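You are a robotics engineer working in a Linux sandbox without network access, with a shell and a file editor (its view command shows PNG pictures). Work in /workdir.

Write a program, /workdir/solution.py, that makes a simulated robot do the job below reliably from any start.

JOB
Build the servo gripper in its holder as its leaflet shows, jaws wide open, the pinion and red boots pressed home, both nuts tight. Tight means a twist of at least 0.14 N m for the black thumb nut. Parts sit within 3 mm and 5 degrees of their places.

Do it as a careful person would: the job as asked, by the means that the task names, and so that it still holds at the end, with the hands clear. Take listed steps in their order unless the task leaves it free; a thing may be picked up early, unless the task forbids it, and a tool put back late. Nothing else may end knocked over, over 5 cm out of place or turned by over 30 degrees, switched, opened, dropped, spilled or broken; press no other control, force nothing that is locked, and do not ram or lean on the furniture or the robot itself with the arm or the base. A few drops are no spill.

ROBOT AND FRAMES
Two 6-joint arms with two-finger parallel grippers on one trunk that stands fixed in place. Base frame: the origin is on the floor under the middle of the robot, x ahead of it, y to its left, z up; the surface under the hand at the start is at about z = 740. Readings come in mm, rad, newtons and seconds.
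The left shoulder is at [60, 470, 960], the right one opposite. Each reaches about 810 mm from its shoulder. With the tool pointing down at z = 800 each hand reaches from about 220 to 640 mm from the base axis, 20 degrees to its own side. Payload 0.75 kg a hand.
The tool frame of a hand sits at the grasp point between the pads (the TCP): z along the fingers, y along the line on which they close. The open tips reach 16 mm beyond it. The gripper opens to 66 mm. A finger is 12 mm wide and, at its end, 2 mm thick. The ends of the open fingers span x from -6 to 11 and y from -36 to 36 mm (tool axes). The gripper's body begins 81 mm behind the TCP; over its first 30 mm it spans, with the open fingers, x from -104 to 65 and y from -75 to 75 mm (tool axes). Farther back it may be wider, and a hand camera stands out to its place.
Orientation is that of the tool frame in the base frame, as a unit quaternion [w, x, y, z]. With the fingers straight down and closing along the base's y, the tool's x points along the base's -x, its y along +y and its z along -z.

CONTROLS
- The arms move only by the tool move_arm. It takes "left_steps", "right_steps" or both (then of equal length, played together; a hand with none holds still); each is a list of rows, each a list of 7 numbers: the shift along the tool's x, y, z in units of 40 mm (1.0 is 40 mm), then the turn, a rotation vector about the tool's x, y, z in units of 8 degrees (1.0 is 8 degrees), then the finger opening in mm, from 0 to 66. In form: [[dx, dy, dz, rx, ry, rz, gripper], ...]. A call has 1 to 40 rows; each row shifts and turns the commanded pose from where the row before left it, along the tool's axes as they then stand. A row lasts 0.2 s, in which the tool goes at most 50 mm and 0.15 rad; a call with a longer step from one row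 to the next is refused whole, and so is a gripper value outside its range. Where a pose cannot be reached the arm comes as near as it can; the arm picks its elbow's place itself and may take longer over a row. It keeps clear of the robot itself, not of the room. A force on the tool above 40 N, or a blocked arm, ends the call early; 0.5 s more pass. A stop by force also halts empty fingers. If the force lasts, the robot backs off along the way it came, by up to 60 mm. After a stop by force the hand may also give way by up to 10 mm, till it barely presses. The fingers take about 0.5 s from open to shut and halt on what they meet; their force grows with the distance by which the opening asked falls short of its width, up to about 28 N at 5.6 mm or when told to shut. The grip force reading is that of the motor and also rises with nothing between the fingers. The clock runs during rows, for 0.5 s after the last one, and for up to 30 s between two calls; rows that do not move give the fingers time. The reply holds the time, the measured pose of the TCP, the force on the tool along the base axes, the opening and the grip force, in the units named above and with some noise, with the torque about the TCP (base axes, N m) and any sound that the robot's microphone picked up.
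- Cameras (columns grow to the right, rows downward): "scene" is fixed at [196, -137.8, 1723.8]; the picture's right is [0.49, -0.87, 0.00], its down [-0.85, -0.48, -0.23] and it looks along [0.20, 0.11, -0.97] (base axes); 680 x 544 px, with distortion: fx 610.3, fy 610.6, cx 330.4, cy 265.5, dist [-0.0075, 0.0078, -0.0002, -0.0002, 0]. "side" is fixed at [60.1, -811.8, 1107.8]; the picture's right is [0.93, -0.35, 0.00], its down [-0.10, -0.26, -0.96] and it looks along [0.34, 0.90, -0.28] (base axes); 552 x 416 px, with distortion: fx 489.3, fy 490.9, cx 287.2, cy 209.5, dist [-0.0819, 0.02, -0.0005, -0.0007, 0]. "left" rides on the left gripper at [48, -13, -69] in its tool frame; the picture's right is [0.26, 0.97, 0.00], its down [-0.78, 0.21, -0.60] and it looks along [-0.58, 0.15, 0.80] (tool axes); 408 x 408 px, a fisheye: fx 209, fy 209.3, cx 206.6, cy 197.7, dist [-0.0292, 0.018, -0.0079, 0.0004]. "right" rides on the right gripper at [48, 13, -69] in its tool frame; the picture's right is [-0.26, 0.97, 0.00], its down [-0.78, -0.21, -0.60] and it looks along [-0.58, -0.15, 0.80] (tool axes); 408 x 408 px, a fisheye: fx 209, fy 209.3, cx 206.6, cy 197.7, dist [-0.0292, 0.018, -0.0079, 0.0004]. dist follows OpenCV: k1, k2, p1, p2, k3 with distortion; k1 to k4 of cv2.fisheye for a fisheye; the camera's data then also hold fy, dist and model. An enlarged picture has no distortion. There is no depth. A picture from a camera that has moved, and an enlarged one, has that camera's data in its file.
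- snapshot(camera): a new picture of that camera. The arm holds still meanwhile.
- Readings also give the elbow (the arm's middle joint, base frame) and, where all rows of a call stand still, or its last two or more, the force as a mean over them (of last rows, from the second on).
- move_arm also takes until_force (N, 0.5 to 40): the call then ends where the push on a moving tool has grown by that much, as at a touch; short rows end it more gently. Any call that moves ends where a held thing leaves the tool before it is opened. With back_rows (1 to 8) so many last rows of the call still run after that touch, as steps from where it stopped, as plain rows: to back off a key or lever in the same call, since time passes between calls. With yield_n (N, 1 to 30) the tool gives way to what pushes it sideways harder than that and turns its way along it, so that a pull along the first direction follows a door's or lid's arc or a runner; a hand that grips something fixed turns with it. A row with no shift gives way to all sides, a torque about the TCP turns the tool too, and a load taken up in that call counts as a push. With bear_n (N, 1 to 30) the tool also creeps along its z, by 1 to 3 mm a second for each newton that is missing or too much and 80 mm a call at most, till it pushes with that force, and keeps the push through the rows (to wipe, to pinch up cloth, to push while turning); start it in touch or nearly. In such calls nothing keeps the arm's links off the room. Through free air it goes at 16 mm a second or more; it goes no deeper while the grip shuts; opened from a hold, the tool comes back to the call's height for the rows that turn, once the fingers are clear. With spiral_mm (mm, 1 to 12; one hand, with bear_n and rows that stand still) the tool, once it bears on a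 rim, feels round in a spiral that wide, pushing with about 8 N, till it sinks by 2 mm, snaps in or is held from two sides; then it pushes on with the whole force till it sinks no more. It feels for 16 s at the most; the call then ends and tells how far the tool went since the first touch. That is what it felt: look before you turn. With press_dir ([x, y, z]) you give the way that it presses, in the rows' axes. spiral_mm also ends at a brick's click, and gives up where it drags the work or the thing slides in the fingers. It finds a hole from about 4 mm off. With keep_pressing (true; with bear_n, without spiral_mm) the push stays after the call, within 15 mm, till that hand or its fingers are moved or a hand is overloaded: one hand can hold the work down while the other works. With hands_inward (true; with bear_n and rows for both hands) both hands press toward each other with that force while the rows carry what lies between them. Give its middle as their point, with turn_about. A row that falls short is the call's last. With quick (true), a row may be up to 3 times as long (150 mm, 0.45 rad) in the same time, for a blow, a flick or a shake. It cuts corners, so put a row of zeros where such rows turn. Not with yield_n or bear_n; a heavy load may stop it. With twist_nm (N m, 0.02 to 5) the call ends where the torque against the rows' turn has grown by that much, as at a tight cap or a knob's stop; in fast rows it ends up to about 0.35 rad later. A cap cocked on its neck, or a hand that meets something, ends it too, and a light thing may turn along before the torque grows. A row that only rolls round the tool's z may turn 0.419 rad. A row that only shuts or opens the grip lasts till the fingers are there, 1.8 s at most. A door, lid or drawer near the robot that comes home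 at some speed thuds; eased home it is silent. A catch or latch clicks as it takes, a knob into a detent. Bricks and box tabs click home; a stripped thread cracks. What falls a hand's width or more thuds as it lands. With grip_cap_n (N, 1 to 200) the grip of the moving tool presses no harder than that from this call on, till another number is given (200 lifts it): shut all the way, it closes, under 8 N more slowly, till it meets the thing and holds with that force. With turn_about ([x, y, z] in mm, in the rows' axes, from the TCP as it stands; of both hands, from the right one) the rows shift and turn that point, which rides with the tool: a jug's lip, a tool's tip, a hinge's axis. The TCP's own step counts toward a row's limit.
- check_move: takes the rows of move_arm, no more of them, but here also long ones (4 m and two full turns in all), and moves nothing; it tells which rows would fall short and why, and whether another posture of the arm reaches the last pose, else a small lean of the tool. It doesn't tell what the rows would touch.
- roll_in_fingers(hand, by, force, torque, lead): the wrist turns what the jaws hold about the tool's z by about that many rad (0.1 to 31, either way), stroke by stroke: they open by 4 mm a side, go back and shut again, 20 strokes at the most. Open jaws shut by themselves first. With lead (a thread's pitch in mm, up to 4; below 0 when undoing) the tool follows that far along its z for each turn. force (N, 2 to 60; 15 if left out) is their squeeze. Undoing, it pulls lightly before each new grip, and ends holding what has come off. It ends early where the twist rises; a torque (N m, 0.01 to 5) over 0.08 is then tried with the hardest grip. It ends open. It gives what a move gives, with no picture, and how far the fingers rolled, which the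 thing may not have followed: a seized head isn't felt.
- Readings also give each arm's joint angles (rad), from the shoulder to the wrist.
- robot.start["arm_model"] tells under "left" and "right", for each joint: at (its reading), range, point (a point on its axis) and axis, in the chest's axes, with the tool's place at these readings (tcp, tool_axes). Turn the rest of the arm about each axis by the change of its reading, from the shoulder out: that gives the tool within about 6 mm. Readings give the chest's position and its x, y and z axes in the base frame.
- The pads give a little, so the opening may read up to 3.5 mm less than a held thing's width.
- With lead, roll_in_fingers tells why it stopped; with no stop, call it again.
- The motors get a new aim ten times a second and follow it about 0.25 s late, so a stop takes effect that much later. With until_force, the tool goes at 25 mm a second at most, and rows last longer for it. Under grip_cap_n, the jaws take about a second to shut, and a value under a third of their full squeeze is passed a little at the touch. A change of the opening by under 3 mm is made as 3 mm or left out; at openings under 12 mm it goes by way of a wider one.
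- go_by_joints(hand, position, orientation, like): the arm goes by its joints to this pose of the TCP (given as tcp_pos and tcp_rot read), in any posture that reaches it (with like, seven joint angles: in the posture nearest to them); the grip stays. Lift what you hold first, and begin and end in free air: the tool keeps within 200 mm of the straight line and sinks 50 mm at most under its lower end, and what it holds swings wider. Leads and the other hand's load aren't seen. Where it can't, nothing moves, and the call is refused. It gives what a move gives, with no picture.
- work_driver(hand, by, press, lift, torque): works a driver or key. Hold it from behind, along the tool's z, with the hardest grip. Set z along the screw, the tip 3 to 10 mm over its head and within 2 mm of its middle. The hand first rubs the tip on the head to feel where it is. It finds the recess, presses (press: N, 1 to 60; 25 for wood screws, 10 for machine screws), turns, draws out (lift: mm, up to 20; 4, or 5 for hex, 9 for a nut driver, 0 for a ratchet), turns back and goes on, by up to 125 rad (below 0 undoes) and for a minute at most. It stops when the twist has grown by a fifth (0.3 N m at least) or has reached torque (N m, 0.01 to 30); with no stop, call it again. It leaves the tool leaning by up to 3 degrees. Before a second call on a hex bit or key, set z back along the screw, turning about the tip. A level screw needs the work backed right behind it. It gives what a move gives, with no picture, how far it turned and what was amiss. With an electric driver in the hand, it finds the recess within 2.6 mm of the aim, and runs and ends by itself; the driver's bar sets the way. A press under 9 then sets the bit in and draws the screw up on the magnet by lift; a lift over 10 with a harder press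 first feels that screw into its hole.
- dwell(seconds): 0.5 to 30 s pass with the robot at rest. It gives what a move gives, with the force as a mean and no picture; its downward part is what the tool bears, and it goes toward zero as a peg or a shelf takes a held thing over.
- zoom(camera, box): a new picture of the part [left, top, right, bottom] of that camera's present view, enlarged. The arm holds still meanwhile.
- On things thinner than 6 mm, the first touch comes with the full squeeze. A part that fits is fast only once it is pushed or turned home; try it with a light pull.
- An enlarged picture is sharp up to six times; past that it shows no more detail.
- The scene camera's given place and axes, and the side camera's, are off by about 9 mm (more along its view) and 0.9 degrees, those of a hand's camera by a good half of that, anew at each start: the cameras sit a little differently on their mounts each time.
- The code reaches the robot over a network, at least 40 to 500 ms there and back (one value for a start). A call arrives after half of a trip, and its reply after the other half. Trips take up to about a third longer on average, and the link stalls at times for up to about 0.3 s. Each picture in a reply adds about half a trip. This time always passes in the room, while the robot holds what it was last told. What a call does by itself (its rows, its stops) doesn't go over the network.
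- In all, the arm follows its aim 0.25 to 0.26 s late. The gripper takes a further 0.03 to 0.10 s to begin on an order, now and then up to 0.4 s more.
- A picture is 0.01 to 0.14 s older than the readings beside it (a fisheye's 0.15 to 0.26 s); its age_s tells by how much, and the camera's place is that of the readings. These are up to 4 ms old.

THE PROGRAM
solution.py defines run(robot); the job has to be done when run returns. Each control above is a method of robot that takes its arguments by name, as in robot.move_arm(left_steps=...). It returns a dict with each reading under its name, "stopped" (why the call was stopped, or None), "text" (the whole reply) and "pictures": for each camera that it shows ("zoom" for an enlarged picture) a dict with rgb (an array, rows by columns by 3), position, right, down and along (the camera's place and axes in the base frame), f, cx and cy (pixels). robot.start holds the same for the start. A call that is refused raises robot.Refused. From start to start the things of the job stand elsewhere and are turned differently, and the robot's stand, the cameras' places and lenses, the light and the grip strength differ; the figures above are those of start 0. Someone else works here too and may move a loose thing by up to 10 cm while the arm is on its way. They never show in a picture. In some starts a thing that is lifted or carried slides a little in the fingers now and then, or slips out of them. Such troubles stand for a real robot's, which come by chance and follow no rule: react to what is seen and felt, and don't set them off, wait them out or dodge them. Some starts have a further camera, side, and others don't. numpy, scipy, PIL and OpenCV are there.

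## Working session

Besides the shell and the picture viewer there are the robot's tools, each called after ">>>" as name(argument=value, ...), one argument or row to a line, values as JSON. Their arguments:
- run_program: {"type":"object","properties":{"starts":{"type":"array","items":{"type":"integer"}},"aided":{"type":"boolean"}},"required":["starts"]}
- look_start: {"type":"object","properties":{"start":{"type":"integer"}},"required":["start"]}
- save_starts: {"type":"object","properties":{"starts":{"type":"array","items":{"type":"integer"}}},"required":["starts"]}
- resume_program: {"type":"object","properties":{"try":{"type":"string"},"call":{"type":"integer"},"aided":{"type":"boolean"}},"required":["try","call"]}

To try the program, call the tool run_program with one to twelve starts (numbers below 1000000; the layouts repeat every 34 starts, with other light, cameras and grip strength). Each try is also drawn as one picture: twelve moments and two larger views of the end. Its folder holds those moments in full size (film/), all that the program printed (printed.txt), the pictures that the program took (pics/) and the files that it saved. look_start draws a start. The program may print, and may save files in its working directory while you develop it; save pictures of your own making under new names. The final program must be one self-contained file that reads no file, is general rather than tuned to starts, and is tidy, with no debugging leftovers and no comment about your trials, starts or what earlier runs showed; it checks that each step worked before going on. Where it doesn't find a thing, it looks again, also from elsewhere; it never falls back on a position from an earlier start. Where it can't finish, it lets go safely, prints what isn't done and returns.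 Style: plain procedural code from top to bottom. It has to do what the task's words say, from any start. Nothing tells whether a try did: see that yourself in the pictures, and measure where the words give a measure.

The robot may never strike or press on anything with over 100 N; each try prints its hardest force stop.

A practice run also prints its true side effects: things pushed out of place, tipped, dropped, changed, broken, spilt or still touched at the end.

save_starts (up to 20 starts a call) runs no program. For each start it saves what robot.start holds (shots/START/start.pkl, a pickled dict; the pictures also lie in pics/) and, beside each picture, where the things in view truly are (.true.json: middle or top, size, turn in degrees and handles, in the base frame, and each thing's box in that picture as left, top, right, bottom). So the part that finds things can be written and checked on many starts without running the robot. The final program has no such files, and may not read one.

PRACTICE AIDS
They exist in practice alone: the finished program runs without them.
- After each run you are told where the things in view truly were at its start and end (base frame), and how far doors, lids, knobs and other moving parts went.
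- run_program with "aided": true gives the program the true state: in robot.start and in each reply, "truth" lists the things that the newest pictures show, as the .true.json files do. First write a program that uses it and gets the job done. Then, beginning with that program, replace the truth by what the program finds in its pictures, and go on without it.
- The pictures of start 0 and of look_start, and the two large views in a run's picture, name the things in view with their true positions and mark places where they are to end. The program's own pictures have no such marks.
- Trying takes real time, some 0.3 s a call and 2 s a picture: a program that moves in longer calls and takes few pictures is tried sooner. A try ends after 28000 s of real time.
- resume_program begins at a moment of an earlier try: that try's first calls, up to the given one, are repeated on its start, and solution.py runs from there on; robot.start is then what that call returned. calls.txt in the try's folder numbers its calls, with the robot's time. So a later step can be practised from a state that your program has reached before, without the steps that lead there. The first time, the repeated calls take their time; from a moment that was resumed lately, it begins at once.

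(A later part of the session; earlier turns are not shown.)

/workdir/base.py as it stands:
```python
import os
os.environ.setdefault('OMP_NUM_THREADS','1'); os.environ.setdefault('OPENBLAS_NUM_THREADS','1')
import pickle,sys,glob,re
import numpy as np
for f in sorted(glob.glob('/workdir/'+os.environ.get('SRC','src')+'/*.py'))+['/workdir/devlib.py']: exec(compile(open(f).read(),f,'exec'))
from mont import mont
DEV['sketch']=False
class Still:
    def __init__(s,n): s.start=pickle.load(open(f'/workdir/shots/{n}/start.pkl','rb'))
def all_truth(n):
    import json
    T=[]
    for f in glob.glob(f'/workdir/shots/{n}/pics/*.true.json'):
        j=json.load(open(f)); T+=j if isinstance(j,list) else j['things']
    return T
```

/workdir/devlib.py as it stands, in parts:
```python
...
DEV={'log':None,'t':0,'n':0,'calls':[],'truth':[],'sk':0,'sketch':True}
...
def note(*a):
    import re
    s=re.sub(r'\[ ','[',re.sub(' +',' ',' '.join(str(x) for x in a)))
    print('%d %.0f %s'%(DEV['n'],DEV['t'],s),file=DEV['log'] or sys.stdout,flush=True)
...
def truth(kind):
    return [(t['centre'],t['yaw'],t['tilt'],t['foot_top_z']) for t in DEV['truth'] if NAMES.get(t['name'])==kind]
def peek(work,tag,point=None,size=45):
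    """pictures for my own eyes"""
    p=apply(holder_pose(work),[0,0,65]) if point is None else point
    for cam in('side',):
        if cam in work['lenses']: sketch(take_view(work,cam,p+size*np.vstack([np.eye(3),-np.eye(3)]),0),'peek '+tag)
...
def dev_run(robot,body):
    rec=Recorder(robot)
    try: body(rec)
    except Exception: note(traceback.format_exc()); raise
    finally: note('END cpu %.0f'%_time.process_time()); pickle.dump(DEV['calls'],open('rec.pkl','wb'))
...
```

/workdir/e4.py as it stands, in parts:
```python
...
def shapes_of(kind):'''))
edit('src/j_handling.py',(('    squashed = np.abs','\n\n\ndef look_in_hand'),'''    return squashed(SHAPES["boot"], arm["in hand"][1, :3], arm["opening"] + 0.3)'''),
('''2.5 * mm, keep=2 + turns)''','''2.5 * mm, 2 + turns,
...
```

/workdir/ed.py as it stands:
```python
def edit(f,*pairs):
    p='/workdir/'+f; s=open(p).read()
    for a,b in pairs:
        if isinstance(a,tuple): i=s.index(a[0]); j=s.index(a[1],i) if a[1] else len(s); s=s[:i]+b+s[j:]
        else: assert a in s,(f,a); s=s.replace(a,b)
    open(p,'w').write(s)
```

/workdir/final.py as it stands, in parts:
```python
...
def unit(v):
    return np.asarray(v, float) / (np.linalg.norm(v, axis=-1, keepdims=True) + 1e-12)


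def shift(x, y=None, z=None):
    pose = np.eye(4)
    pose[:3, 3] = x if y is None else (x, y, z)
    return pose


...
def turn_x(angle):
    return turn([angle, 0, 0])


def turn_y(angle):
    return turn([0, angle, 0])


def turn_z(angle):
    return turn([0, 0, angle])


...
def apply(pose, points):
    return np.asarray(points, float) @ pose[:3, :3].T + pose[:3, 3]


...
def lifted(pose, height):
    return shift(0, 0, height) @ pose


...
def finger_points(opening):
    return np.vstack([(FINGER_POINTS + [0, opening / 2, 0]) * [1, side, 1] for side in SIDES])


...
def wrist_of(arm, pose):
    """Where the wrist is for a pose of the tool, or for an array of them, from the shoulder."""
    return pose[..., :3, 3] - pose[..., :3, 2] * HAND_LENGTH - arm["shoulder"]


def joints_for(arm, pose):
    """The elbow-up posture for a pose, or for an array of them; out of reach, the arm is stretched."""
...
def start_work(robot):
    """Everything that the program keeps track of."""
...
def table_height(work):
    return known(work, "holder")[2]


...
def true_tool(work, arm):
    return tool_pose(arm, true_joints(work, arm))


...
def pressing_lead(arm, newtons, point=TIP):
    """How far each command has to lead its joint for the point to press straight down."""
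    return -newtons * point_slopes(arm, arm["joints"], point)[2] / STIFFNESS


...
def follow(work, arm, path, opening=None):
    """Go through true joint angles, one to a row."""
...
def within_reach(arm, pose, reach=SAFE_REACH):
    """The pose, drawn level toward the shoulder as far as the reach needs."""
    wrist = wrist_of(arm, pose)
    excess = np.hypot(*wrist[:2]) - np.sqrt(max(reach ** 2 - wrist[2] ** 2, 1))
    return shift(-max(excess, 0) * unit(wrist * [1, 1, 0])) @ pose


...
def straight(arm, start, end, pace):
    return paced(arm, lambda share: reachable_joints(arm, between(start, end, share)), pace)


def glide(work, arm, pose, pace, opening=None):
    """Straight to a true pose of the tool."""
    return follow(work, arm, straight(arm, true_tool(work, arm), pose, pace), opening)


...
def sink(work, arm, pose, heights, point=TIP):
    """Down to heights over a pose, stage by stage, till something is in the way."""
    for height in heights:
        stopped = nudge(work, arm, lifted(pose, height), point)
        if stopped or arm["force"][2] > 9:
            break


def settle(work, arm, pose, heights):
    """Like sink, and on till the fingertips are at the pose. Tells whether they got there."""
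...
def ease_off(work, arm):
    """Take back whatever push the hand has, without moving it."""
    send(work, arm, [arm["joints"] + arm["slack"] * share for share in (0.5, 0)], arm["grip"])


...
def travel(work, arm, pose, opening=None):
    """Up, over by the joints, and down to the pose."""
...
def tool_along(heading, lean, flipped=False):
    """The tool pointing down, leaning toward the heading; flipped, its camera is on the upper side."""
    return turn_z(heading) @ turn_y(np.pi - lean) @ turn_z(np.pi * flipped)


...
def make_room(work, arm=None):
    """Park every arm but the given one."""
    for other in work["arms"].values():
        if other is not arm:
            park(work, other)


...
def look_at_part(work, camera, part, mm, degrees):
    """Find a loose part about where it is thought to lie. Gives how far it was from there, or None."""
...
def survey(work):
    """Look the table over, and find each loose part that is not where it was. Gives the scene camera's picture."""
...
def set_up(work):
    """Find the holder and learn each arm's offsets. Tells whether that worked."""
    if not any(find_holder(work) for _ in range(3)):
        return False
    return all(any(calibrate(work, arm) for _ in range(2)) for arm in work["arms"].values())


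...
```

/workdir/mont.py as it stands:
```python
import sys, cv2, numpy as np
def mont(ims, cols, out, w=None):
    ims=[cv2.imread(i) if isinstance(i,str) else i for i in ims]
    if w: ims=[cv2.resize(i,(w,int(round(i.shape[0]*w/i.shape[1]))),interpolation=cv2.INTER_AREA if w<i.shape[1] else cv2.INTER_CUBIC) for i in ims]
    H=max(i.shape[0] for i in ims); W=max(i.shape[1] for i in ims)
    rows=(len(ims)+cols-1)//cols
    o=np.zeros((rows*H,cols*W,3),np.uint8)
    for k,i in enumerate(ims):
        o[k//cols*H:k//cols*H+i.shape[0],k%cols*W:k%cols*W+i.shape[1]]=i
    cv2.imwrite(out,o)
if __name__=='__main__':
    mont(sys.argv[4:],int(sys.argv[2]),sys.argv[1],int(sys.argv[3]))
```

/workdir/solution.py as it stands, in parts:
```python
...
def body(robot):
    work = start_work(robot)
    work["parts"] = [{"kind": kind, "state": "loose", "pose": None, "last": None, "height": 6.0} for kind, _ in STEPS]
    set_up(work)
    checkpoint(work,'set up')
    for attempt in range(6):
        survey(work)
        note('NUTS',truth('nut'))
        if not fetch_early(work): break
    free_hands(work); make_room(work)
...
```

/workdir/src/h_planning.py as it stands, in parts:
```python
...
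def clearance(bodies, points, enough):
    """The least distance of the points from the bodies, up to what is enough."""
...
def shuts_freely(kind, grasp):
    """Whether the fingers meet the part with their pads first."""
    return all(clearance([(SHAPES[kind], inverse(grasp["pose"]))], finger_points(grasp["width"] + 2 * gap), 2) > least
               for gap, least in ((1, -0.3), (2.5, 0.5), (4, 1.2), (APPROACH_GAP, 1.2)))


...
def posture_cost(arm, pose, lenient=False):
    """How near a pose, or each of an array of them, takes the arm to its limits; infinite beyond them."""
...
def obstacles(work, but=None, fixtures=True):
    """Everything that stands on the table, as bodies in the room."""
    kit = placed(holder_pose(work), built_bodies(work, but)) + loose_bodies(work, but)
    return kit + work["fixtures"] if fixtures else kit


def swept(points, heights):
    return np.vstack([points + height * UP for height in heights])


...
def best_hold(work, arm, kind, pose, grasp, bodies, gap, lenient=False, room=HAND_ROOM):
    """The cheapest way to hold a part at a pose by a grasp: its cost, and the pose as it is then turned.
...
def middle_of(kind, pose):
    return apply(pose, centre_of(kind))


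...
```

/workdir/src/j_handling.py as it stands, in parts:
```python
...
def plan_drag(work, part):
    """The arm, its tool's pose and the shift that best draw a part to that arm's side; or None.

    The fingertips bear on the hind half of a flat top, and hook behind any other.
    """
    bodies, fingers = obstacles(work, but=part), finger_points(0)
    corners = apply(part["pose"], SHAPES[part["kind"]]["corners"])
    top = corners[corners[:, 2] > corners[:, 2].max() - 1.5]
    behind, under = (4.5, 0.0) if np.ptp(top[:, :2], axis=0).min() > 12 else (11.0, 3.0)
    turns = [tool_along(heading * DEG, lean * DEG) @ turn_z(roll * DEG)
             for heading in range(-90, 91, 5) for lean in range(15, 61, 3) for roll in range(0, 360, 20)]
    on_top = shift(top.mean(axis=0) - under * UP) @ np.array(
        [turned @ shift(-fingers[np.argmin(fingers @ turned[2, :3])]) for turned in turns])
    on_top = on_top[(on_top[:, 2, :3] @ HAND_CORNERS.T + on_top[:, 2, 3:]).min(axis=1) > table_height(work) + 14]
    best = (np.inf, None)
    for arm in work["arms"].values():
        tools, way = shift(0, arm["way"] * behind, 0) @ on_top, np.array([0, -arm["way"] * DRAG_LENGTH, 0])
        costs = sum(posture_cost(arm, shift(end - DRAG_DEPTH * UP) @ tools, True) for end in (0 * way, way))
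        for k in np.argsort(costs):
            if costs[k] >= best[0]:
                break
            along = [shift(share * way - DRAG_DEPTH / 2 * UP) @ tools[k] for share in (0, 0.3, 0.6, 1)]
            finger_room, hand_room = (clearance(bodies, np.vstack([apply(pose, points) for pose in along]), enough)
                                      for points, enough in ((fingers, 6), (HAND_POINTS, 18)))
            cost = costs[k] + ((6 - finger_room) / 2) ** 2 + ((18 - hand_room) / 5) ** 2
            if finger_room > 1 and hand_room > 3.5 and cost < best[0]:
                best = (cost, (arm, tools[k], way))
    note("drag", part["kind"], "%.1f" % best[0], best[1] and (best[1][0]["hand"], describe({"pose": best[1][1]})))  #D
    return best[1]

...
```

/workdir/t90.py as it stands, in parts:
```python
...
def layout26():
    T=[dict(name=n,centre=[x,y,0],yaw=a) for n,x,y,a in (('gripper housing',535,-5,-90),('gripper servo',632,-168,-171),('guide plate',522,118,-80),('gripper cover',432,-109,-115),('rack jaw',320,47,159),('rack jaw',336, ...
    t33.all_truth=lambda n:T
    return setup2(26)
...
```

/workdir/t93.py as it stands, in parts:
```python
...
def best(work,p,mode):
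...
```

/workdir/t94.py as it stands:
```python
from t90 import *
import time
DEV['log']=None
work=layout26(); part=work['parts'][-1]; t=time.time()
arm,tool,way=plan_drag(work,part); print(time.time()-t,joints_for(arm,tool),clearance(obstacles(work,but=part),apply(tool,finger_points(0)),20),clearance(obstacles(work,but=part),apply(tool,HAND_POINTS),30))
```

View /workdir/v/a.png

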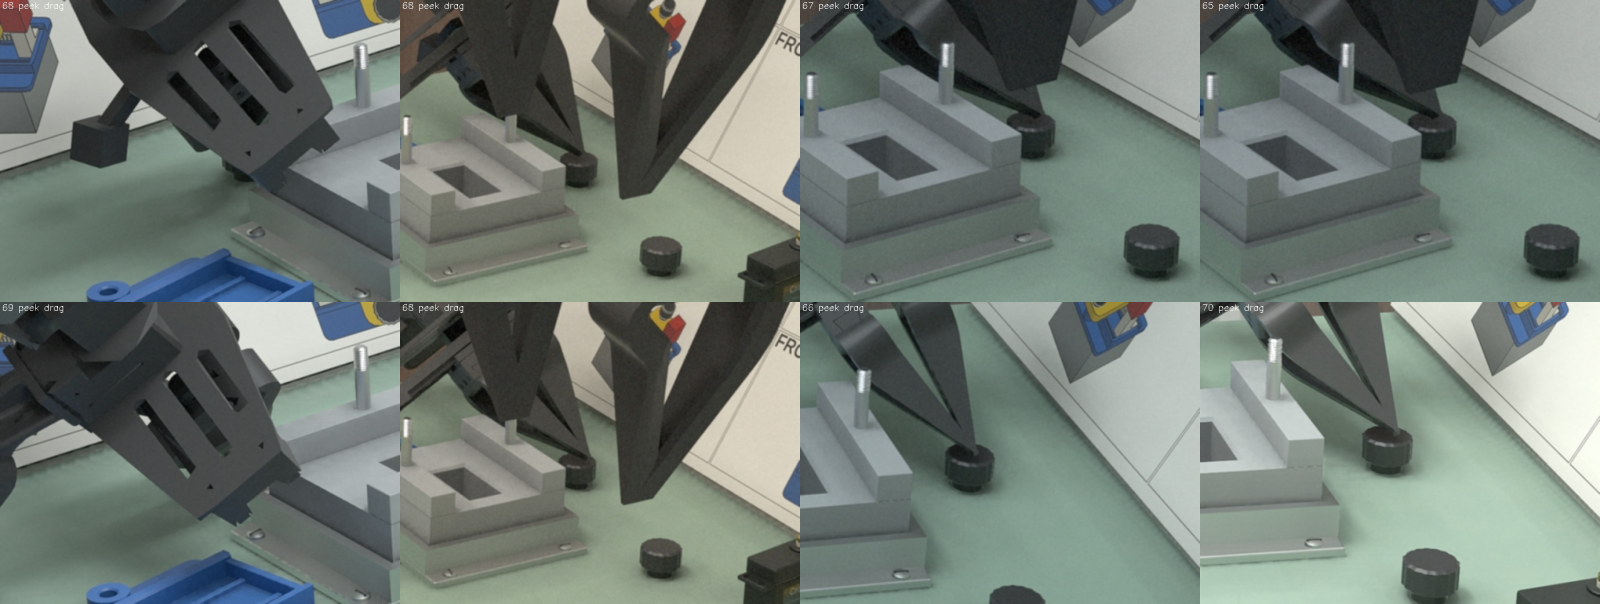

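```bash
cd /workdir && cat > t97.py <<'EOF'
from t90 import *
import time
DEV['log']=None
def tilted(tilts,step,inset):
    G=[]
    for tilt,angle,roll in itertools.product(np.array(tilts)*DEG,np.arange(110,251,step)*DEG,(0,np.pi)):
        pose=shift(0,0,11)@turn_x(tilt)@turn_y(angle)@turn_z(roll)@shift(inset*UP-TIP)
        G.append({"pose":pose,"width":21.4*np.cos(tilt)+7.9*np.sin(tilt),"cost":3,"use":"askew",'k':(round(tilt/DEG),round(angle/DEG-180),round(roll/DEG))})
    return G
work=layout26(); part=work['parts'][-1]; bodies=obstacles(work,but=part)
print(len(GRASPS['nut']))
for inset in (2,0):
  G=tilted((15,25,35,45),5,inset); n=len(G); G=[g for g in G if shuts_freely('nut',g)]; print(n,len(G))
  rows=[]
  for g in G:
    for arm in work['arms'].values():
      for gap,room,more in APPROACHES:
        c,pose=best_hold(work,arm,'nut',part['pose'],g,bodies,gap,more>0,room)
        if c<29:
            tool=pose@g['pose']; f=swept(apply(tool,finger_points(g['width']+2*gap)),(0,5,11,25))
            rows.append((round(c+more,1),arm['hand'],g['k'],gap,room,'fr %.1f hr %.1f tab %.1f'%(clearance(bodies,f,9),clearance(bodies,swept(apply(tool,HAND_POINTS),(0,30)),25),f[:,2].min()-table_height(work)),joints_for(arm,tool).round(2)));break
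  for r in sorted(rows,key=lambda r:r[0])[:10]: print(r)
EOF
python3 t97.py
```

```text
188
232 210
232 232
(np.float64(27.2), 'left', (25, 35, 0), 3.5, 3.5, 'fr 1.6 hr 5.4 tab 1.3', array([ 0.67,  1.2 ,  0.74,  0.1 ,  0.48, -2.6 ]))
(np.float64(28.9), 'left', (25, 40, 180), 3.5, 3.5, 'fr 1.6 hr 4.1 tab 1.0', array([ 0.61,  1.21,  0.72,  0.5 ,  0.48, -0.04]))
```

```bash
cd /workdir && cat > exp_drag.py <<'EOF'
import sys; sys.path.insert(0,'/workdir')
from base import *
import base
def body(robot):
    work = start_work(robot)
    work["parts"] = [{"kind": kind, "state": "loose", "pose": None, "last": None, "height": 6.0} for kind, _ in STEPS]
    set_up(work)
    survey(work)
    part=max([p for p in work['parts'] if p['kind']=='nut' and p['pose'] is not None],key=lambda p:p['pose'][1,3])
    arm,tool,way=plan_drag(work,part); middle=middle_of('nut',part['pose'])
    make_room(work, arm)
    travel(work, arm, within_reach(arm, lifted(tool, LOOK_HEIGHT)), WIDE_OPEN)
    for mm in (5,1.5): look_at_part(work, arm["hand"], part, mm, 3)
    tool = shift(middle_of(part["kind"], part["pose"]) - middle) @ tool
    glide(work, arm, lifted(tool, 24), 6.0, 0)
    settle(work, arm, lifted(tool, 4), (10, 0))
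    arm["bound"] = True
    sink(work, arm, tool, (-DRAG_DEPTH,))
    F=finger_points(0); low=F[np.argmin(F@tool[2,:3])]
    def tell():
        n=max(truth('nut'),key=lambda t:t[0][1])
        note('TRACE',apply(true_tool(work,arm),low).round(1),n,arm['force'].round(),(arm['slack']*1000).round())
    tell()
    path=straight(arm, tool, shift(way) @ tool, 2.0) + pressing_lead(arm, DRAG_FORCE)
    for k in range(0,14):
        follow(work, arm, path[k:k+1]); tell()
        if k in(2,4,6,8): peek(work,'drag %d'%k,middle,25)
    ease_off(work, arm); arm["bound"] = False
    glide(work, arm, within_reach(arm, lifted(true_tool(work, arm), 30)), 8.0)
def run(robot):
    DEV['sketch']=True
    dev_run(robot,body)
EOF
cp exp_drag.py solution.py
```

```text
(no output)
```

>>> run_program(
  starts=[128,264],
  aided=true,
)

```text
start 128: the program ran to its end; ended at 142 s after 89 calls; force stops 0; side effects: none; picture: runs/047_start128/film.png
truly, at the start (base frame, mm): gripper servo middle [632.0, -168.0, 761.0], turned -171.0 degrees; guide plate middle [522.0, 118.0, 746.0], turned -80.0 degrees; gripper cover middle [432.0, -109.0, 744.0], turned -115.0 degrees; rack jaw middle [320.0, 47.0, 765.0], turned 159.0 degrees; rack jaw middle [336.0, -85.0, 765.0], turned -80.0 degrees; pinion middle [396.0, 16.0, 752.0], turned 86.0 degrees; finger boot middle [345.0, 127.0, 749.0], turned -165.0 degrees; black thumb nut middle [604.0, -100.0, 748.0], turned 170.0 degrees; finger boot middle [338.0, -169.0, 749.0], turned -139.0 degrees; black thumb nut middle [628.0, 15.0, 748.0], turned -116.0 degrees; battery middle [378.0, -275.0, 747.0], turned -86.0 degrees; battery middle [336.0, -275.0, 747.0], turned -93.0 degrees; gripper housing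 middle [535.0, -5.0, 778.0], turned -90.0 degrees; rover wheel middle [456.0, -355.0, 771.0], turned 0.0 degrees; yellow gear motor middle [455.0, -275.0, 751.0], turned -90.0 degrees; bumper middle [353.0, -385.0, 749.0], turned -96.0 degrees
truly, at the end (base frame, mm): gripper servo middle [632.0, -168.0, 761.0], turned -171.0 degrees; guide plate middle [522.0, 118.0, 746.0], turned -80.0 degrees; gripper cover middle [432.0, -109.0, 744.0], turned -115.0 degrees; rack jaw middle [320.0, 47.0, 765.0], turned 159.0 degrees; rack jaw middle [336.0, -85.0, 765.0], turned -80.0 degrees; pinion middle [396.0, 16.0, 752.0], turned 86.0 degrees; finger boot middle [345.0, 127.0, 749.0], turned -165.0 degrees; black thumb nut middle [604.0, -100.0, 748.0], turned 170.0 degrees; finger boot middle [338.0, -169.0, 749.0], turned -139.0 degrees; black thumb nut middle [624.0, 22.0, 750.0], turned -138.0 degrees; gripper housing middle [535.0, -5.0, 778.0], turned -90.0 degrees; leaflet middle [791.0, -15.0, 873.0], turned -90.0 degrees; spacer sleeve middle [360.0, -470.0, 754.0], turned 90.0 degrees; spacer sleeve middle [366.0, -520.0, 754.0], turned 90.0 degrees; bumper middle [353.0, -385.0, 749.0], turned -96.0 degrees; spacer sleeve middle [360.0, -570.0, 754.0], turned 90.0 degrees

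start 264: the program ran to its end; ended at 138 s after 85 calls; force stops 0; side effects: none; picture: runs/047_start264/film.png
truly, at the start (base frame, mm): gripper servo middle [632.0, -168.0, 761.0], turned -171.0 degrees; guide plate middle [522.0, 118.0, 746.0], turned -80.0 degrees; gripper cover middle [432.0, -109.0, 744.0], turned -115.0 degrees; rack jaw middle [320.0, 47.0, 765.0], turned 159.0 degrees; rack jaw middle [336.0, -85.0, 765.0], turned -80.0 degrees; pinion middle [396.0, 16.0, 752.0], turned 86.0 degrees; finger boot middle [345.0, 127.0, 749.0], turned -165.0 degrees; black thumb nut middle [604.0, -100.0, 748.0], turned 170.0 degrees; finger boot middle [338.0, -169.0, 749.0], turned -139.0 degrees; black thumb nut middle [628.0, 15.0, 748.0], turned -116.0 degrees; battery middle [336.0, -275.0, 747.0], turned -93.0 degrees; battery middle [378.0, -275.0, 747.0], turned -86.0 degrees; yellow gear motor middle [455.0, -275.0, 751.0], turned -90.0 degrees; rover wheel middle [456.0, -355.0, 771.0], turned 0.0 degrees; bumper middle [353.0, -385.0, 749.0], turned -96.0 degrees; spacer sleeve middle [360.0, -470.0, 754.0], turned 90.0 degrees
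truly, at the end (base frame, mm): gripper servo middle [632.0, -168.0, 761.0], turned -171.0 degrees; guide plate middle [522.0, 118.0, 746.0], turned -80.0 degrees; gripper cover middle [432.0, -109.0, 744.0], turned -115.0 degrees; rack jaw middle [320.0, 47.0, 765.0], turned 159.0 degrees; rack jaw middle [336.0, -85.0, 765.0], turned -80.0 degrees; pinion middle [396.0, 16.0, 752.0], turned 86.0 degrees; finger boot middle [345.0, 127.0, 749.0], turned -165.0 degrees; black thumb nut middle [604.0, -100.0, 748.0], turned 170.0 degrees; finger boot middle [338.0, -169.0, 749.0], turned -139.0 degrees; black thumb nut middle [624.0, 22.0, 750.0], turned -136.0 degrees; gripper housing middle [535.0, -5.0, 778.0], turned -90.0 degrees; leaflet middle [791.0, -15.0, 873.0], turned -90.0 degrees; spacer sleeve middle [360.0, -470.0, 754.0], turned 90.0 degrees; spacer sleeve middle [366.0, -520.0, 754.0], turned 90.0 degrees; bumper middle [353.0, -385.0, 749.0], turned -96.0 degrees; spacer sleeve middle [360.0, -570.0, 754.0], turned 90.0 degrees
```

```bash
cd /workdir && grep -h TRACE runs/047_start*/log.txt | cut -c1-170; python3 mont.py v/a.png 4 400 runs/047_start*/dbg/*peek_drag*
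```

```text
69 126 TRACE [628.3 7.5 756.5] ([628.0, 15.0, 748.0], -116.0, 0, [740.0, 756.0]) [-11. 6. 9.] [-1. 25. 6. 5. -9. -11.]
70 127 TRACE [628.1 8.5 756.2] ([628.0, 15.0, 748.0], -116.0, 0, [740.0, 756.0]) [-12. 6. 9.] [-3. 28. -2. -7. 10. 2.]
71 128 TRACE [628.3 8.4 756. ] ([628.0, 15.0, 748.0], -116.0, 0, [740.0, 756.0]) [13. -7. 3.] [-6. 22. 22. 6. 10. -12.]
72 128 TRACE [627.7 12. 756.7] ([628.0, 15.0, 748.0], -116.0, 0, [740.0, 756.0]) [14. -8. -6.] [-2. -7. 20. 9. -3. -11.]
74 130 TRACE [628. 12.3 755.9] ([628.0, 15.0, 748.0], -116.0, 0, [740.0, 756.0]) [9. -4. 6.] [-6. 23. 18. 1. 3. -5.]
75 130 TRACE [627.1 13.1 755.9] ([627.0, 15.0, 748.0], -116.0, 1, [740.0, 756.0]) [12. -8. 4.] [-7. 23. 17. -5. 12. -3.]
77 132 TRACE [626.5 13.9 756. ] ([627.0, 15.0, 748.0], -116.0, 1, [740.0, 756.0]) [11. -7. 4.] [-9. 23. 19. -3. 11. -6.]
78 132 TRACE [625.6 15.6 756.1] ([627.0, 15.0, 748.0], -116.0, 2, [740.0, 757.0]) [12. -8. 4.] [-9. 24. 16. -8. 9. 0.]
80 134 TRACE [625. 17.8 755.9] ([627.0, 17.0, 749.0], -116.0, 10, [738.0, 759.0]) [3. -2. 7.] [-10. 26. 13. -11. 9. -5.]
81 134 TRACE [625.3 19. 756. ] ([627.0, 17.0, 749.0], -117.0, 14, [738.0, 761.0]) [5. -4. 5.] [-9. 22. 21. -5. 3. -2.]
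83 136 TRACE [629.8 29.8 751.1] ([628.0, 20.0, 751.0], -120.0, 38, [736.0, 765.0]) [5. -2. 3.] [3. 17. 20. 11. -5. -16.]
84 136 TRACE [627.4 30.7 750.6] ([627.0, 21.0, 751.0], -126.0, 39, [735.0, 766.0]) [13. -7. -7.] [4. -11. 9. 3. -1. -5.]
85 137 TRACE [626.8 33.9 748.8] ([627.0, 23.0, 750.0], -131.0, 51, [734.0, 767.0]) [-0. 1. 3.] [3. 18. 13. 6. -3. -14.]
86 138 TRACE [625.8 35.6 747. ] ([626.0, 23.0, 750.0], -134.0, 53, [733.0, 767.0]) [16. -8. -10.] [4. -13. 2. -1. 1. -1.]
87 139 TRACE [622.4 35.4 745.4] ([624.0, 22.0, 750.0], -138.0, 54, [734.0, 767.0]) [16. -9. -10.] [-4. -13. -4. -10. 8. 11.]
65 122 TRACE [630.5 13.4 755.7] ([628.0, 15.0, 748.0], -116.0, 0, [740.0, 756.0]) [5. -3. 3.] [-1. 22. -1. -7. 4. 1.]
66 123 TRACE [627.8 14.5 755.4] ([628.0, 15.0, 748.0], -116.0, 0, [740.0, 756.0]) [-13. 6. 10.] [-5. 31. -7. -2. 14. -5.]
67 124 TRACE [627.1 14.9 755.2] ([628.0, 15.0, 748.0], -116.0, 0, [740.0, 756.0]) [13. -7. 5.] [-5. 26. 12. -7. 6. 3.]
68 125 TRACE [626.9 15.2 755.2] ([627.0, 15.0, 748.0], -116.0, 0, [740.0, 756.0]) [12. -8. 4.] [-7. 22. 20. -11. 4. -3.]
70 126 TRACE [626.6 16.3 755.3] ([627.0, 15.0, 748.0], -116.0, 0, [740.0, 756.0]) [12. -6. 3.] [-10. 18. 21. 8. 0. -20.]
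71 126 TRACE [625.6 17.8 755.1] ([627.0, 15.0, 748.0], -116.0, 1, [740.0, 756.0]) [12. -8. 5.] [-10. 24. 14. -10. 9. -4.]
73 128 TRACE [624.9 19.2 755. ] ([627.0, 15.0, 748.0], -116.0, 1, [740.0, 756.0]) [10. -6. 6.] [-10. 23. 17. -11. 4. -2.]
74 129 TRACE [625.1 19.6 755.1] ([627.0, 15.0, 748.0], -116.0, 0, [740.0, 756.0]) [11. -7. 6.] [-14. 21. 21. 2. 1. -12.]
76 130 TRACE [624.6 21.6 755.1] ([627.0, 15.0, 748.0], -116.0, 2, [740.0, 757.0]) [10. -7. 4.] [-13. 16. 22. -0. 3. -12.]
77 130 TRACE [625.3 22.4 754.9] ([627.0, 15.0, 748.0], -116.0, 1, [740.0, 756.0]) [11. -8. 4.] [-14. 12. 28. -2. -1. -14.]
79 132 TRACE [625.5 29.1 754.9] ([628.0, 19.0, 750.0], -117.0, 24, [737.0, 763.0]) [13. -7. -3.] [-8. -8. 17. 8. -1. -16.]
80 133 TRACE [628.3 35.6 750.4] ([629.0, 20.0, 750.0], -118.0, 37, [736.0, 765.0]) [7. -2. 4.] [-3. 20. 13. 9. 3. -20.]
81 134 TRACE [626.1 37.3 749. ] ([627.0, 21.0, 751.0], -124.0, 40, [735.0, 766.0]) [8. -5. -4.] [-3. -15. 18. 30. -3. -34.]
82 134 TRACE [626.7 38.4 748.7] ([627.0, 21.0, 751.0], -125.0, 44, [734.0, 767.0]) [14. -8. -7.] [-4. -18. 21. 21. -7. -25.]
83 135 TRACE [624.9 42.1 744.8] ([626.0, 22.0, 750.0], -132.0, 53, [733.0, 767.0]) [16. -8. -9.] [-3. -18. 10. 15. -5. -18.]
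```

View /workdir/v/a.png

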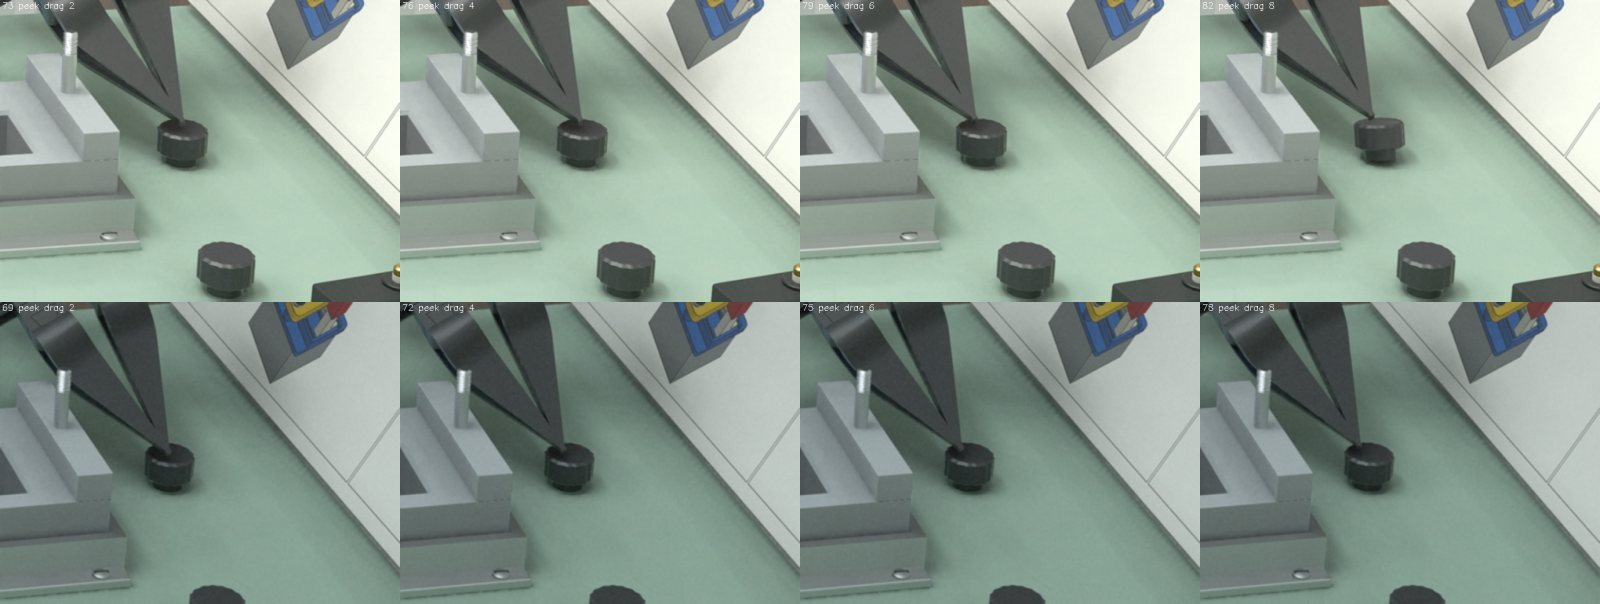

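```bash
cd /workdir && cat > t98.py <<'EOF'
from t90 import *
DEV['log']=None
work=layout26(); part=work['parts'][-1]
shape, bodies = SHAPES[part["kind"]], obstacles(work, but=part)
fingers = finger_points(0); own=[(shape,part['pose'])]
top=middle_of('nut',part['pose'])*[1,1,0]+[0,0,table_height(work)+16]
keys=[(heading,lean,roll) for heading in range(-90, 91, 5) for lean in range(15, 70, 3) for roll in range(0, 360, 20)]
turns = [tool_along(h * DEG, l * DEG) @ turn_z(r * DEG) for h,l,r in keys]
arm=work['arms']['left']
for behind in (14,17,20):
  tools = np.array([shift(top+behind*unit(t[:3,2]*[1,1,0]))@t @ shift(-fingers[np.argmin(fingers @ t[2, :3])]) for t in turns])
  costs = posture_cost(arm, shift(-5 * UP) @ tools, True)
  rows=[]
  for k in np.nonzero(costs<14)[0]:
    t=shift(-4*UP)@tools[k]
    if apply(t,HAND_CORNERS)[:,2].min()<table_height(work)+8: continue
    fr=clearance(bodies,apply(t,fingers),10)
    if fr<1: continue
    hr=clearance(bodies,apply(t,HAND_POINTS),25)
    if hr<4: continue
    d=max(d for d in np.arange(0,10,.5) if d==0 or clearance(own,apply(shift(-d*UP)@tools[k],fingers),2)>0)
    rows.append((round(costs[k],1),round(fr,1),round(hr,1),d,keys[k],joints_for(arm,t).round(2), round(np.linalg.norm(wrist_of(arm,t)))))
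  print(behind,len(rows))
  for r in sorted(rows,key=lambda r:r[0]+(6-min(r[1],6))**2/4+(18-min(r[2],18))**2/25-r[3])[:8]: print(*r)
EOF
python3 t98.py
```

```text
14 0
17 0
20 0
```

```bash
cd /workdir && cat > t98.py <<'EOF'
from t90 import *
DEV['log']=None
work=layout26(); part=work['parts'][-1]
shape, bodies = SHAPES[part["kind"]], obstacles(work, but=part)
fingers = finger_points(0); own=[(shape,part['pose'])]
top=middle_of('nut',part['pose'])*[1,1,0]+[0,0,table_height(work)+16]
keys=[(heading,lean,roll) for heading in range(-90, 91, 5) for lean in range(15, 70, 3) for roll in range(0, 360, 20)]
turns = np.array([tool_along(h * DEG, l * DEG) @ turn_z(r * DEG) for h,l,r in keys])
tips=np.array([t @ shift(-fingers[np.argmin(fingers @ t[2, :3])]) for t in turns])
for arm in work['arms'].values():
 for az in range(0,360,30):
  tools = shift(top+14.5*np.array([np.cos(az*DEG),np.sin(az*DEG),0])-5*UP)@tips
  costs = posture_cost(arm, tools, True)
  rows=[]
  for k in np.nonzero(costs<14)[0]:
    t=tools[k]
    if apply(t,HAND_CORNERS)[:,2].min()<table_height(work)+8: continue
    fr=clearance(bodies,apply(t,fingers),10)
    if fr<1: continue
    hr=clearance(bodies,apply(t,HAND_POINTS),25)
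    if hr<4: continue
    d=clearance(own,apply(t,fingers),3)
    rows.append((round(costs[k],1),round(fr,1),round(hr,1),round(d,1),keys[k],joints_for(arm,t).round(2), round(np.linalg.norm(wrist_of(arm,t)))))
  print(arm['hand'],az,len(rows))
  for r in sorted(rows,key=lambda r:r[0]+(6-min(r[1],6))**2/4+(18-min(r[2],18))**2/25-min(r[3],0))[:2]: print('    ',*r)
EOF
python3 t98.py
```

```text
left 0 11
     5.3 7.1 6.3 -1.5 (-45, 51, 40) [ 0.64  1.21  0.77  0.4   0.3  -1.17] 581
     5.1 5.9 4.5 -0.0 (-45, 54, 0) [ 0.63  1.2   0.82  0.6   0.23 -0.68] 577
left 30 56
     3.9 7.9 14.1 0.6 (-50, 51, 40) [ 0.61  1.19  0.81  0.67  0.34 -1.51] 577
     5.0 9.2 15.2 0.6 (-50, 48, 40) [ 0.61  1.21  0.74  0.49  0.42 -1.33] 584
left 60 162
     2.7 6.3 15.8 0.0 (-55, 51, 40) [ 0.58  1.17  0.85  0.85  0.4  -1.75] 574
     3.6 7.5 15.3 0.0 (-55, 48, 40) [ 0.58  1.19  0.78  0.66  0.46 -1.57] 580
left 90 270
     1.9 4.1 18.5 0.0 (-55, 48, 220) [0.58 1.15 0.87 0.75 0.42 1.48] 572
     2.6 5.1 19.3 -0.1 (-55, 45, 220) [0.58 1.17 0.81 0.59 0.49 1.64] 578
left 120 268
     1.9 7.6 15.5 3 (-50, 42, 100) [ 0.62  1.15  0.82  0.38  0.48 -2.27] 576
     1.5 6.1 13.2 3 (-45, 42, 100) [ 0.64  1.13  0.85  0.24  0.44 -2.07] 574
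left 150 124
     2.3 5.1 15.5 1.7 (-55, 42, 100) [ 0.61  1.16  0.8   0.47  0.53 -2.43] 579
     1.6 3.8 15.9 2.2 (-50, 42, 100) [ 0.63  1.14  0.84  0.36  0.47 -2.26] 575
left 180 41
     4.8 4.0 18.3 -0.9 (-60, 42, 120) [ 0.6   1.2   0.71  0.52  0.62 -2.88] 586
     2.7 5.6 11.1 -2.6 (-55, 45, 280) [0.6  1.17 0.8  0.57 0.48 0.63] 578
left 210 9
     4.8 4.2 7.5 -0.5 (-55, 45, 300) [0.61 1.21 0.72 0.51 0.52 0.35] 585
     4.0 2.9 8.3 -0.4 (-60, 51, 300) [ 0.58  1.2   0.8   0.88  0.47 -0.08] 579
left 240 1
     4.4 1.2 6.2 -0.4 (-55, 48, 120) [ 0.62  1.2   0.77  0.62  0.44 -2.9 ] 581
left 270 0
left 300 0
left 330 1
     5.9 1.8 5.5 -0.8 (-45, 54, 0) [ 0.64  1.21  0.79  0.53  0.24 -0.6 ] 579
right 0 0
right 30 0
right 60 0
right 90 0
right 120 0
right 150 0
right 180 0
right 210 0
right 240 0
right 270 0
right 300 0
right 330 0
```

```bash
cd /workdir && cat > t97.py <<'EOF'
from t90 import *
DEV['log']=None
work=layout26(); part=work['parts'][-1]; bodies=obstacles(work,but=part); arm=work['arms']['left']
mid=middle_of('nut',part['pose'])*[1,1,0]+[0,0,table_height(work)]
for back,z in ((0,11.5),(0,14),(2.5,12),(2.5,14),(2.5,16),(5,12),(5,14),(5,16)):
  for tilts in ((0,),(-15,15),(-30,30)):
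    rows=[]
    keys=list(itertools.product(np.arange(-80,-30,2.5),np.arange(30,66,2.5),tilts,(0,180)))
    T=np.array([shift(mid+z*UP)@turn_z(h*DEG)@shift(-back,0,0)@turn_x(t*DEG)@tool_along(0,l*DEG,r>0)@shift(-TIP) for h,l,t,r in keys])
    C=posture_cost(arm,T,True)
    for k in np.nonzero(C<14)[0]:
        tool=T[k]; f=swept(apply(tool,finger_points(21.8+7)),(0,5,11,25))
        if f[:,2].min()<table_height(work)+.5 or apply(tool,HAND_CORNERS)[:,2].min()<table_height(work)+10: continue
        fr=clearance(bodies,f,6)
        if fr<.9: continue
        hr=clearance(bodies,swept(apply(tool,HAND_POINTS),(0,30)),25)
        if hr<3.5: continue
        rows.append((round(C[k]+((25-hr)/12)**2+((5-min(fr,5))/3.5)**2,1),keys[k],'fr %.1f hr %.1f tab %.1f'%(fr,hr,f[:,2].min()-table_height(work)),joints_for(arm,tool).round(2)))
    print(back,z,tilts,len(rows),*(min(rows,key=lambda r:r[0]) if rows else ''))
EOF
python3 t97.py | sed 's/np.float64//g'; python3 t87.py 535 -5 nut 2>&1 | tail -20
```

```text
0 11.5 (0,) 0
0 11.5 (-15, 15) 0
0 11.5 (-30, 30) 0
0 14 (0,) 0
0 14 (-15, 15) 0
0 14 (-30, 30) 0
2.5 12 (0,) 0
2.5 12 (-15, 15) 0
2.5 12 (-30, 30) 0
2.5 14 (0,) 0
2.5 14 (-15, 15) 0
2.5 14 (-30, 30) 0
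2.5 16 (0,) 0
2.5 16 (-15, 15) 0
2.5 16 (-30, 30) 3 6.9 ((-32.5), (42.5), -30, 0) fr 2.9 hr 9.2 tab 5.1 [ 0.56  1.21  0.75  0.84  0.52 -0.4 ]
5 12 (0,) 0
5 12 (-15, 15) 0
5 12 (-30, 30) 0
5 14 (0,) 0
5 14 (-15, 15) 0
5 14 (-30, 30) 1 7.7 ((-32.5), (42.5), -30, 0) fr 0.9 hr 7.2 tab 3.1 [ 0.56  1.2   0.78  0.86  0.51 -0.42]
5 16 (0,) 0
5 16 (-15, 15) 0
5 16 (-30, 30) 4 6.3 ((-32.5), (40.0), -30, 180) fr 3.4 hr 7.9 tab 5.2 [0.56 1.2  0.77 0.82 0.56 2.76]
nut 535.0 -5.0 columns dy -150..150
 150 |...XXXXXX....|
 125 |....1XXX.....|
 100 |.....XXX.....|
  75 |.....XXX1....|
  50 |....     ....|
  25 |....     ....|
   0 |....     ....|
 -25 |....     ....|
 -50 |....     ....|
 -75 |.............|
-100 |.............|
103s
```

```bash
cd /workdir && cat > e5.py <<'EOF'
from ed import edit
edit('src/j_handling.py',
('''(4.5, 0.0) if''','''(1.5, 0.0) if'''),
('''for lean in range(15, 61, 3) for roll in range(0, 360, 20)]''','''for lean in range(15, 64, 2) for roll in range(0, 360, 10)]'''),
('''        for k in np.argsort(costs):
            if costs[k] >= best[0]:
                break
            along''','''        costs += (tools[:, 2, 1] / 0.1) ** 2
        for k in np.argsort(costs):
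            if costs[k] >= best[0]:
                break
            along'''))
EOF
PYTHONPATH=. python3 e5.py; python3 t94.py;  cp runs/044_start60/solution.py solution.py; sed -i 's/range(6)/range(2)/' solution.py
```

```text
0 0 drag nut 11.8 ('left', 'at [629. 11. 759.] z [0.43 -0.62 -0.66] x [-0.38 0.54 -0.75]')
1.8173153400421143 [ 0.6   1.2   0.75  0.65  0.45 -0.84] 3.5586272669501113 8.75498549789836
```

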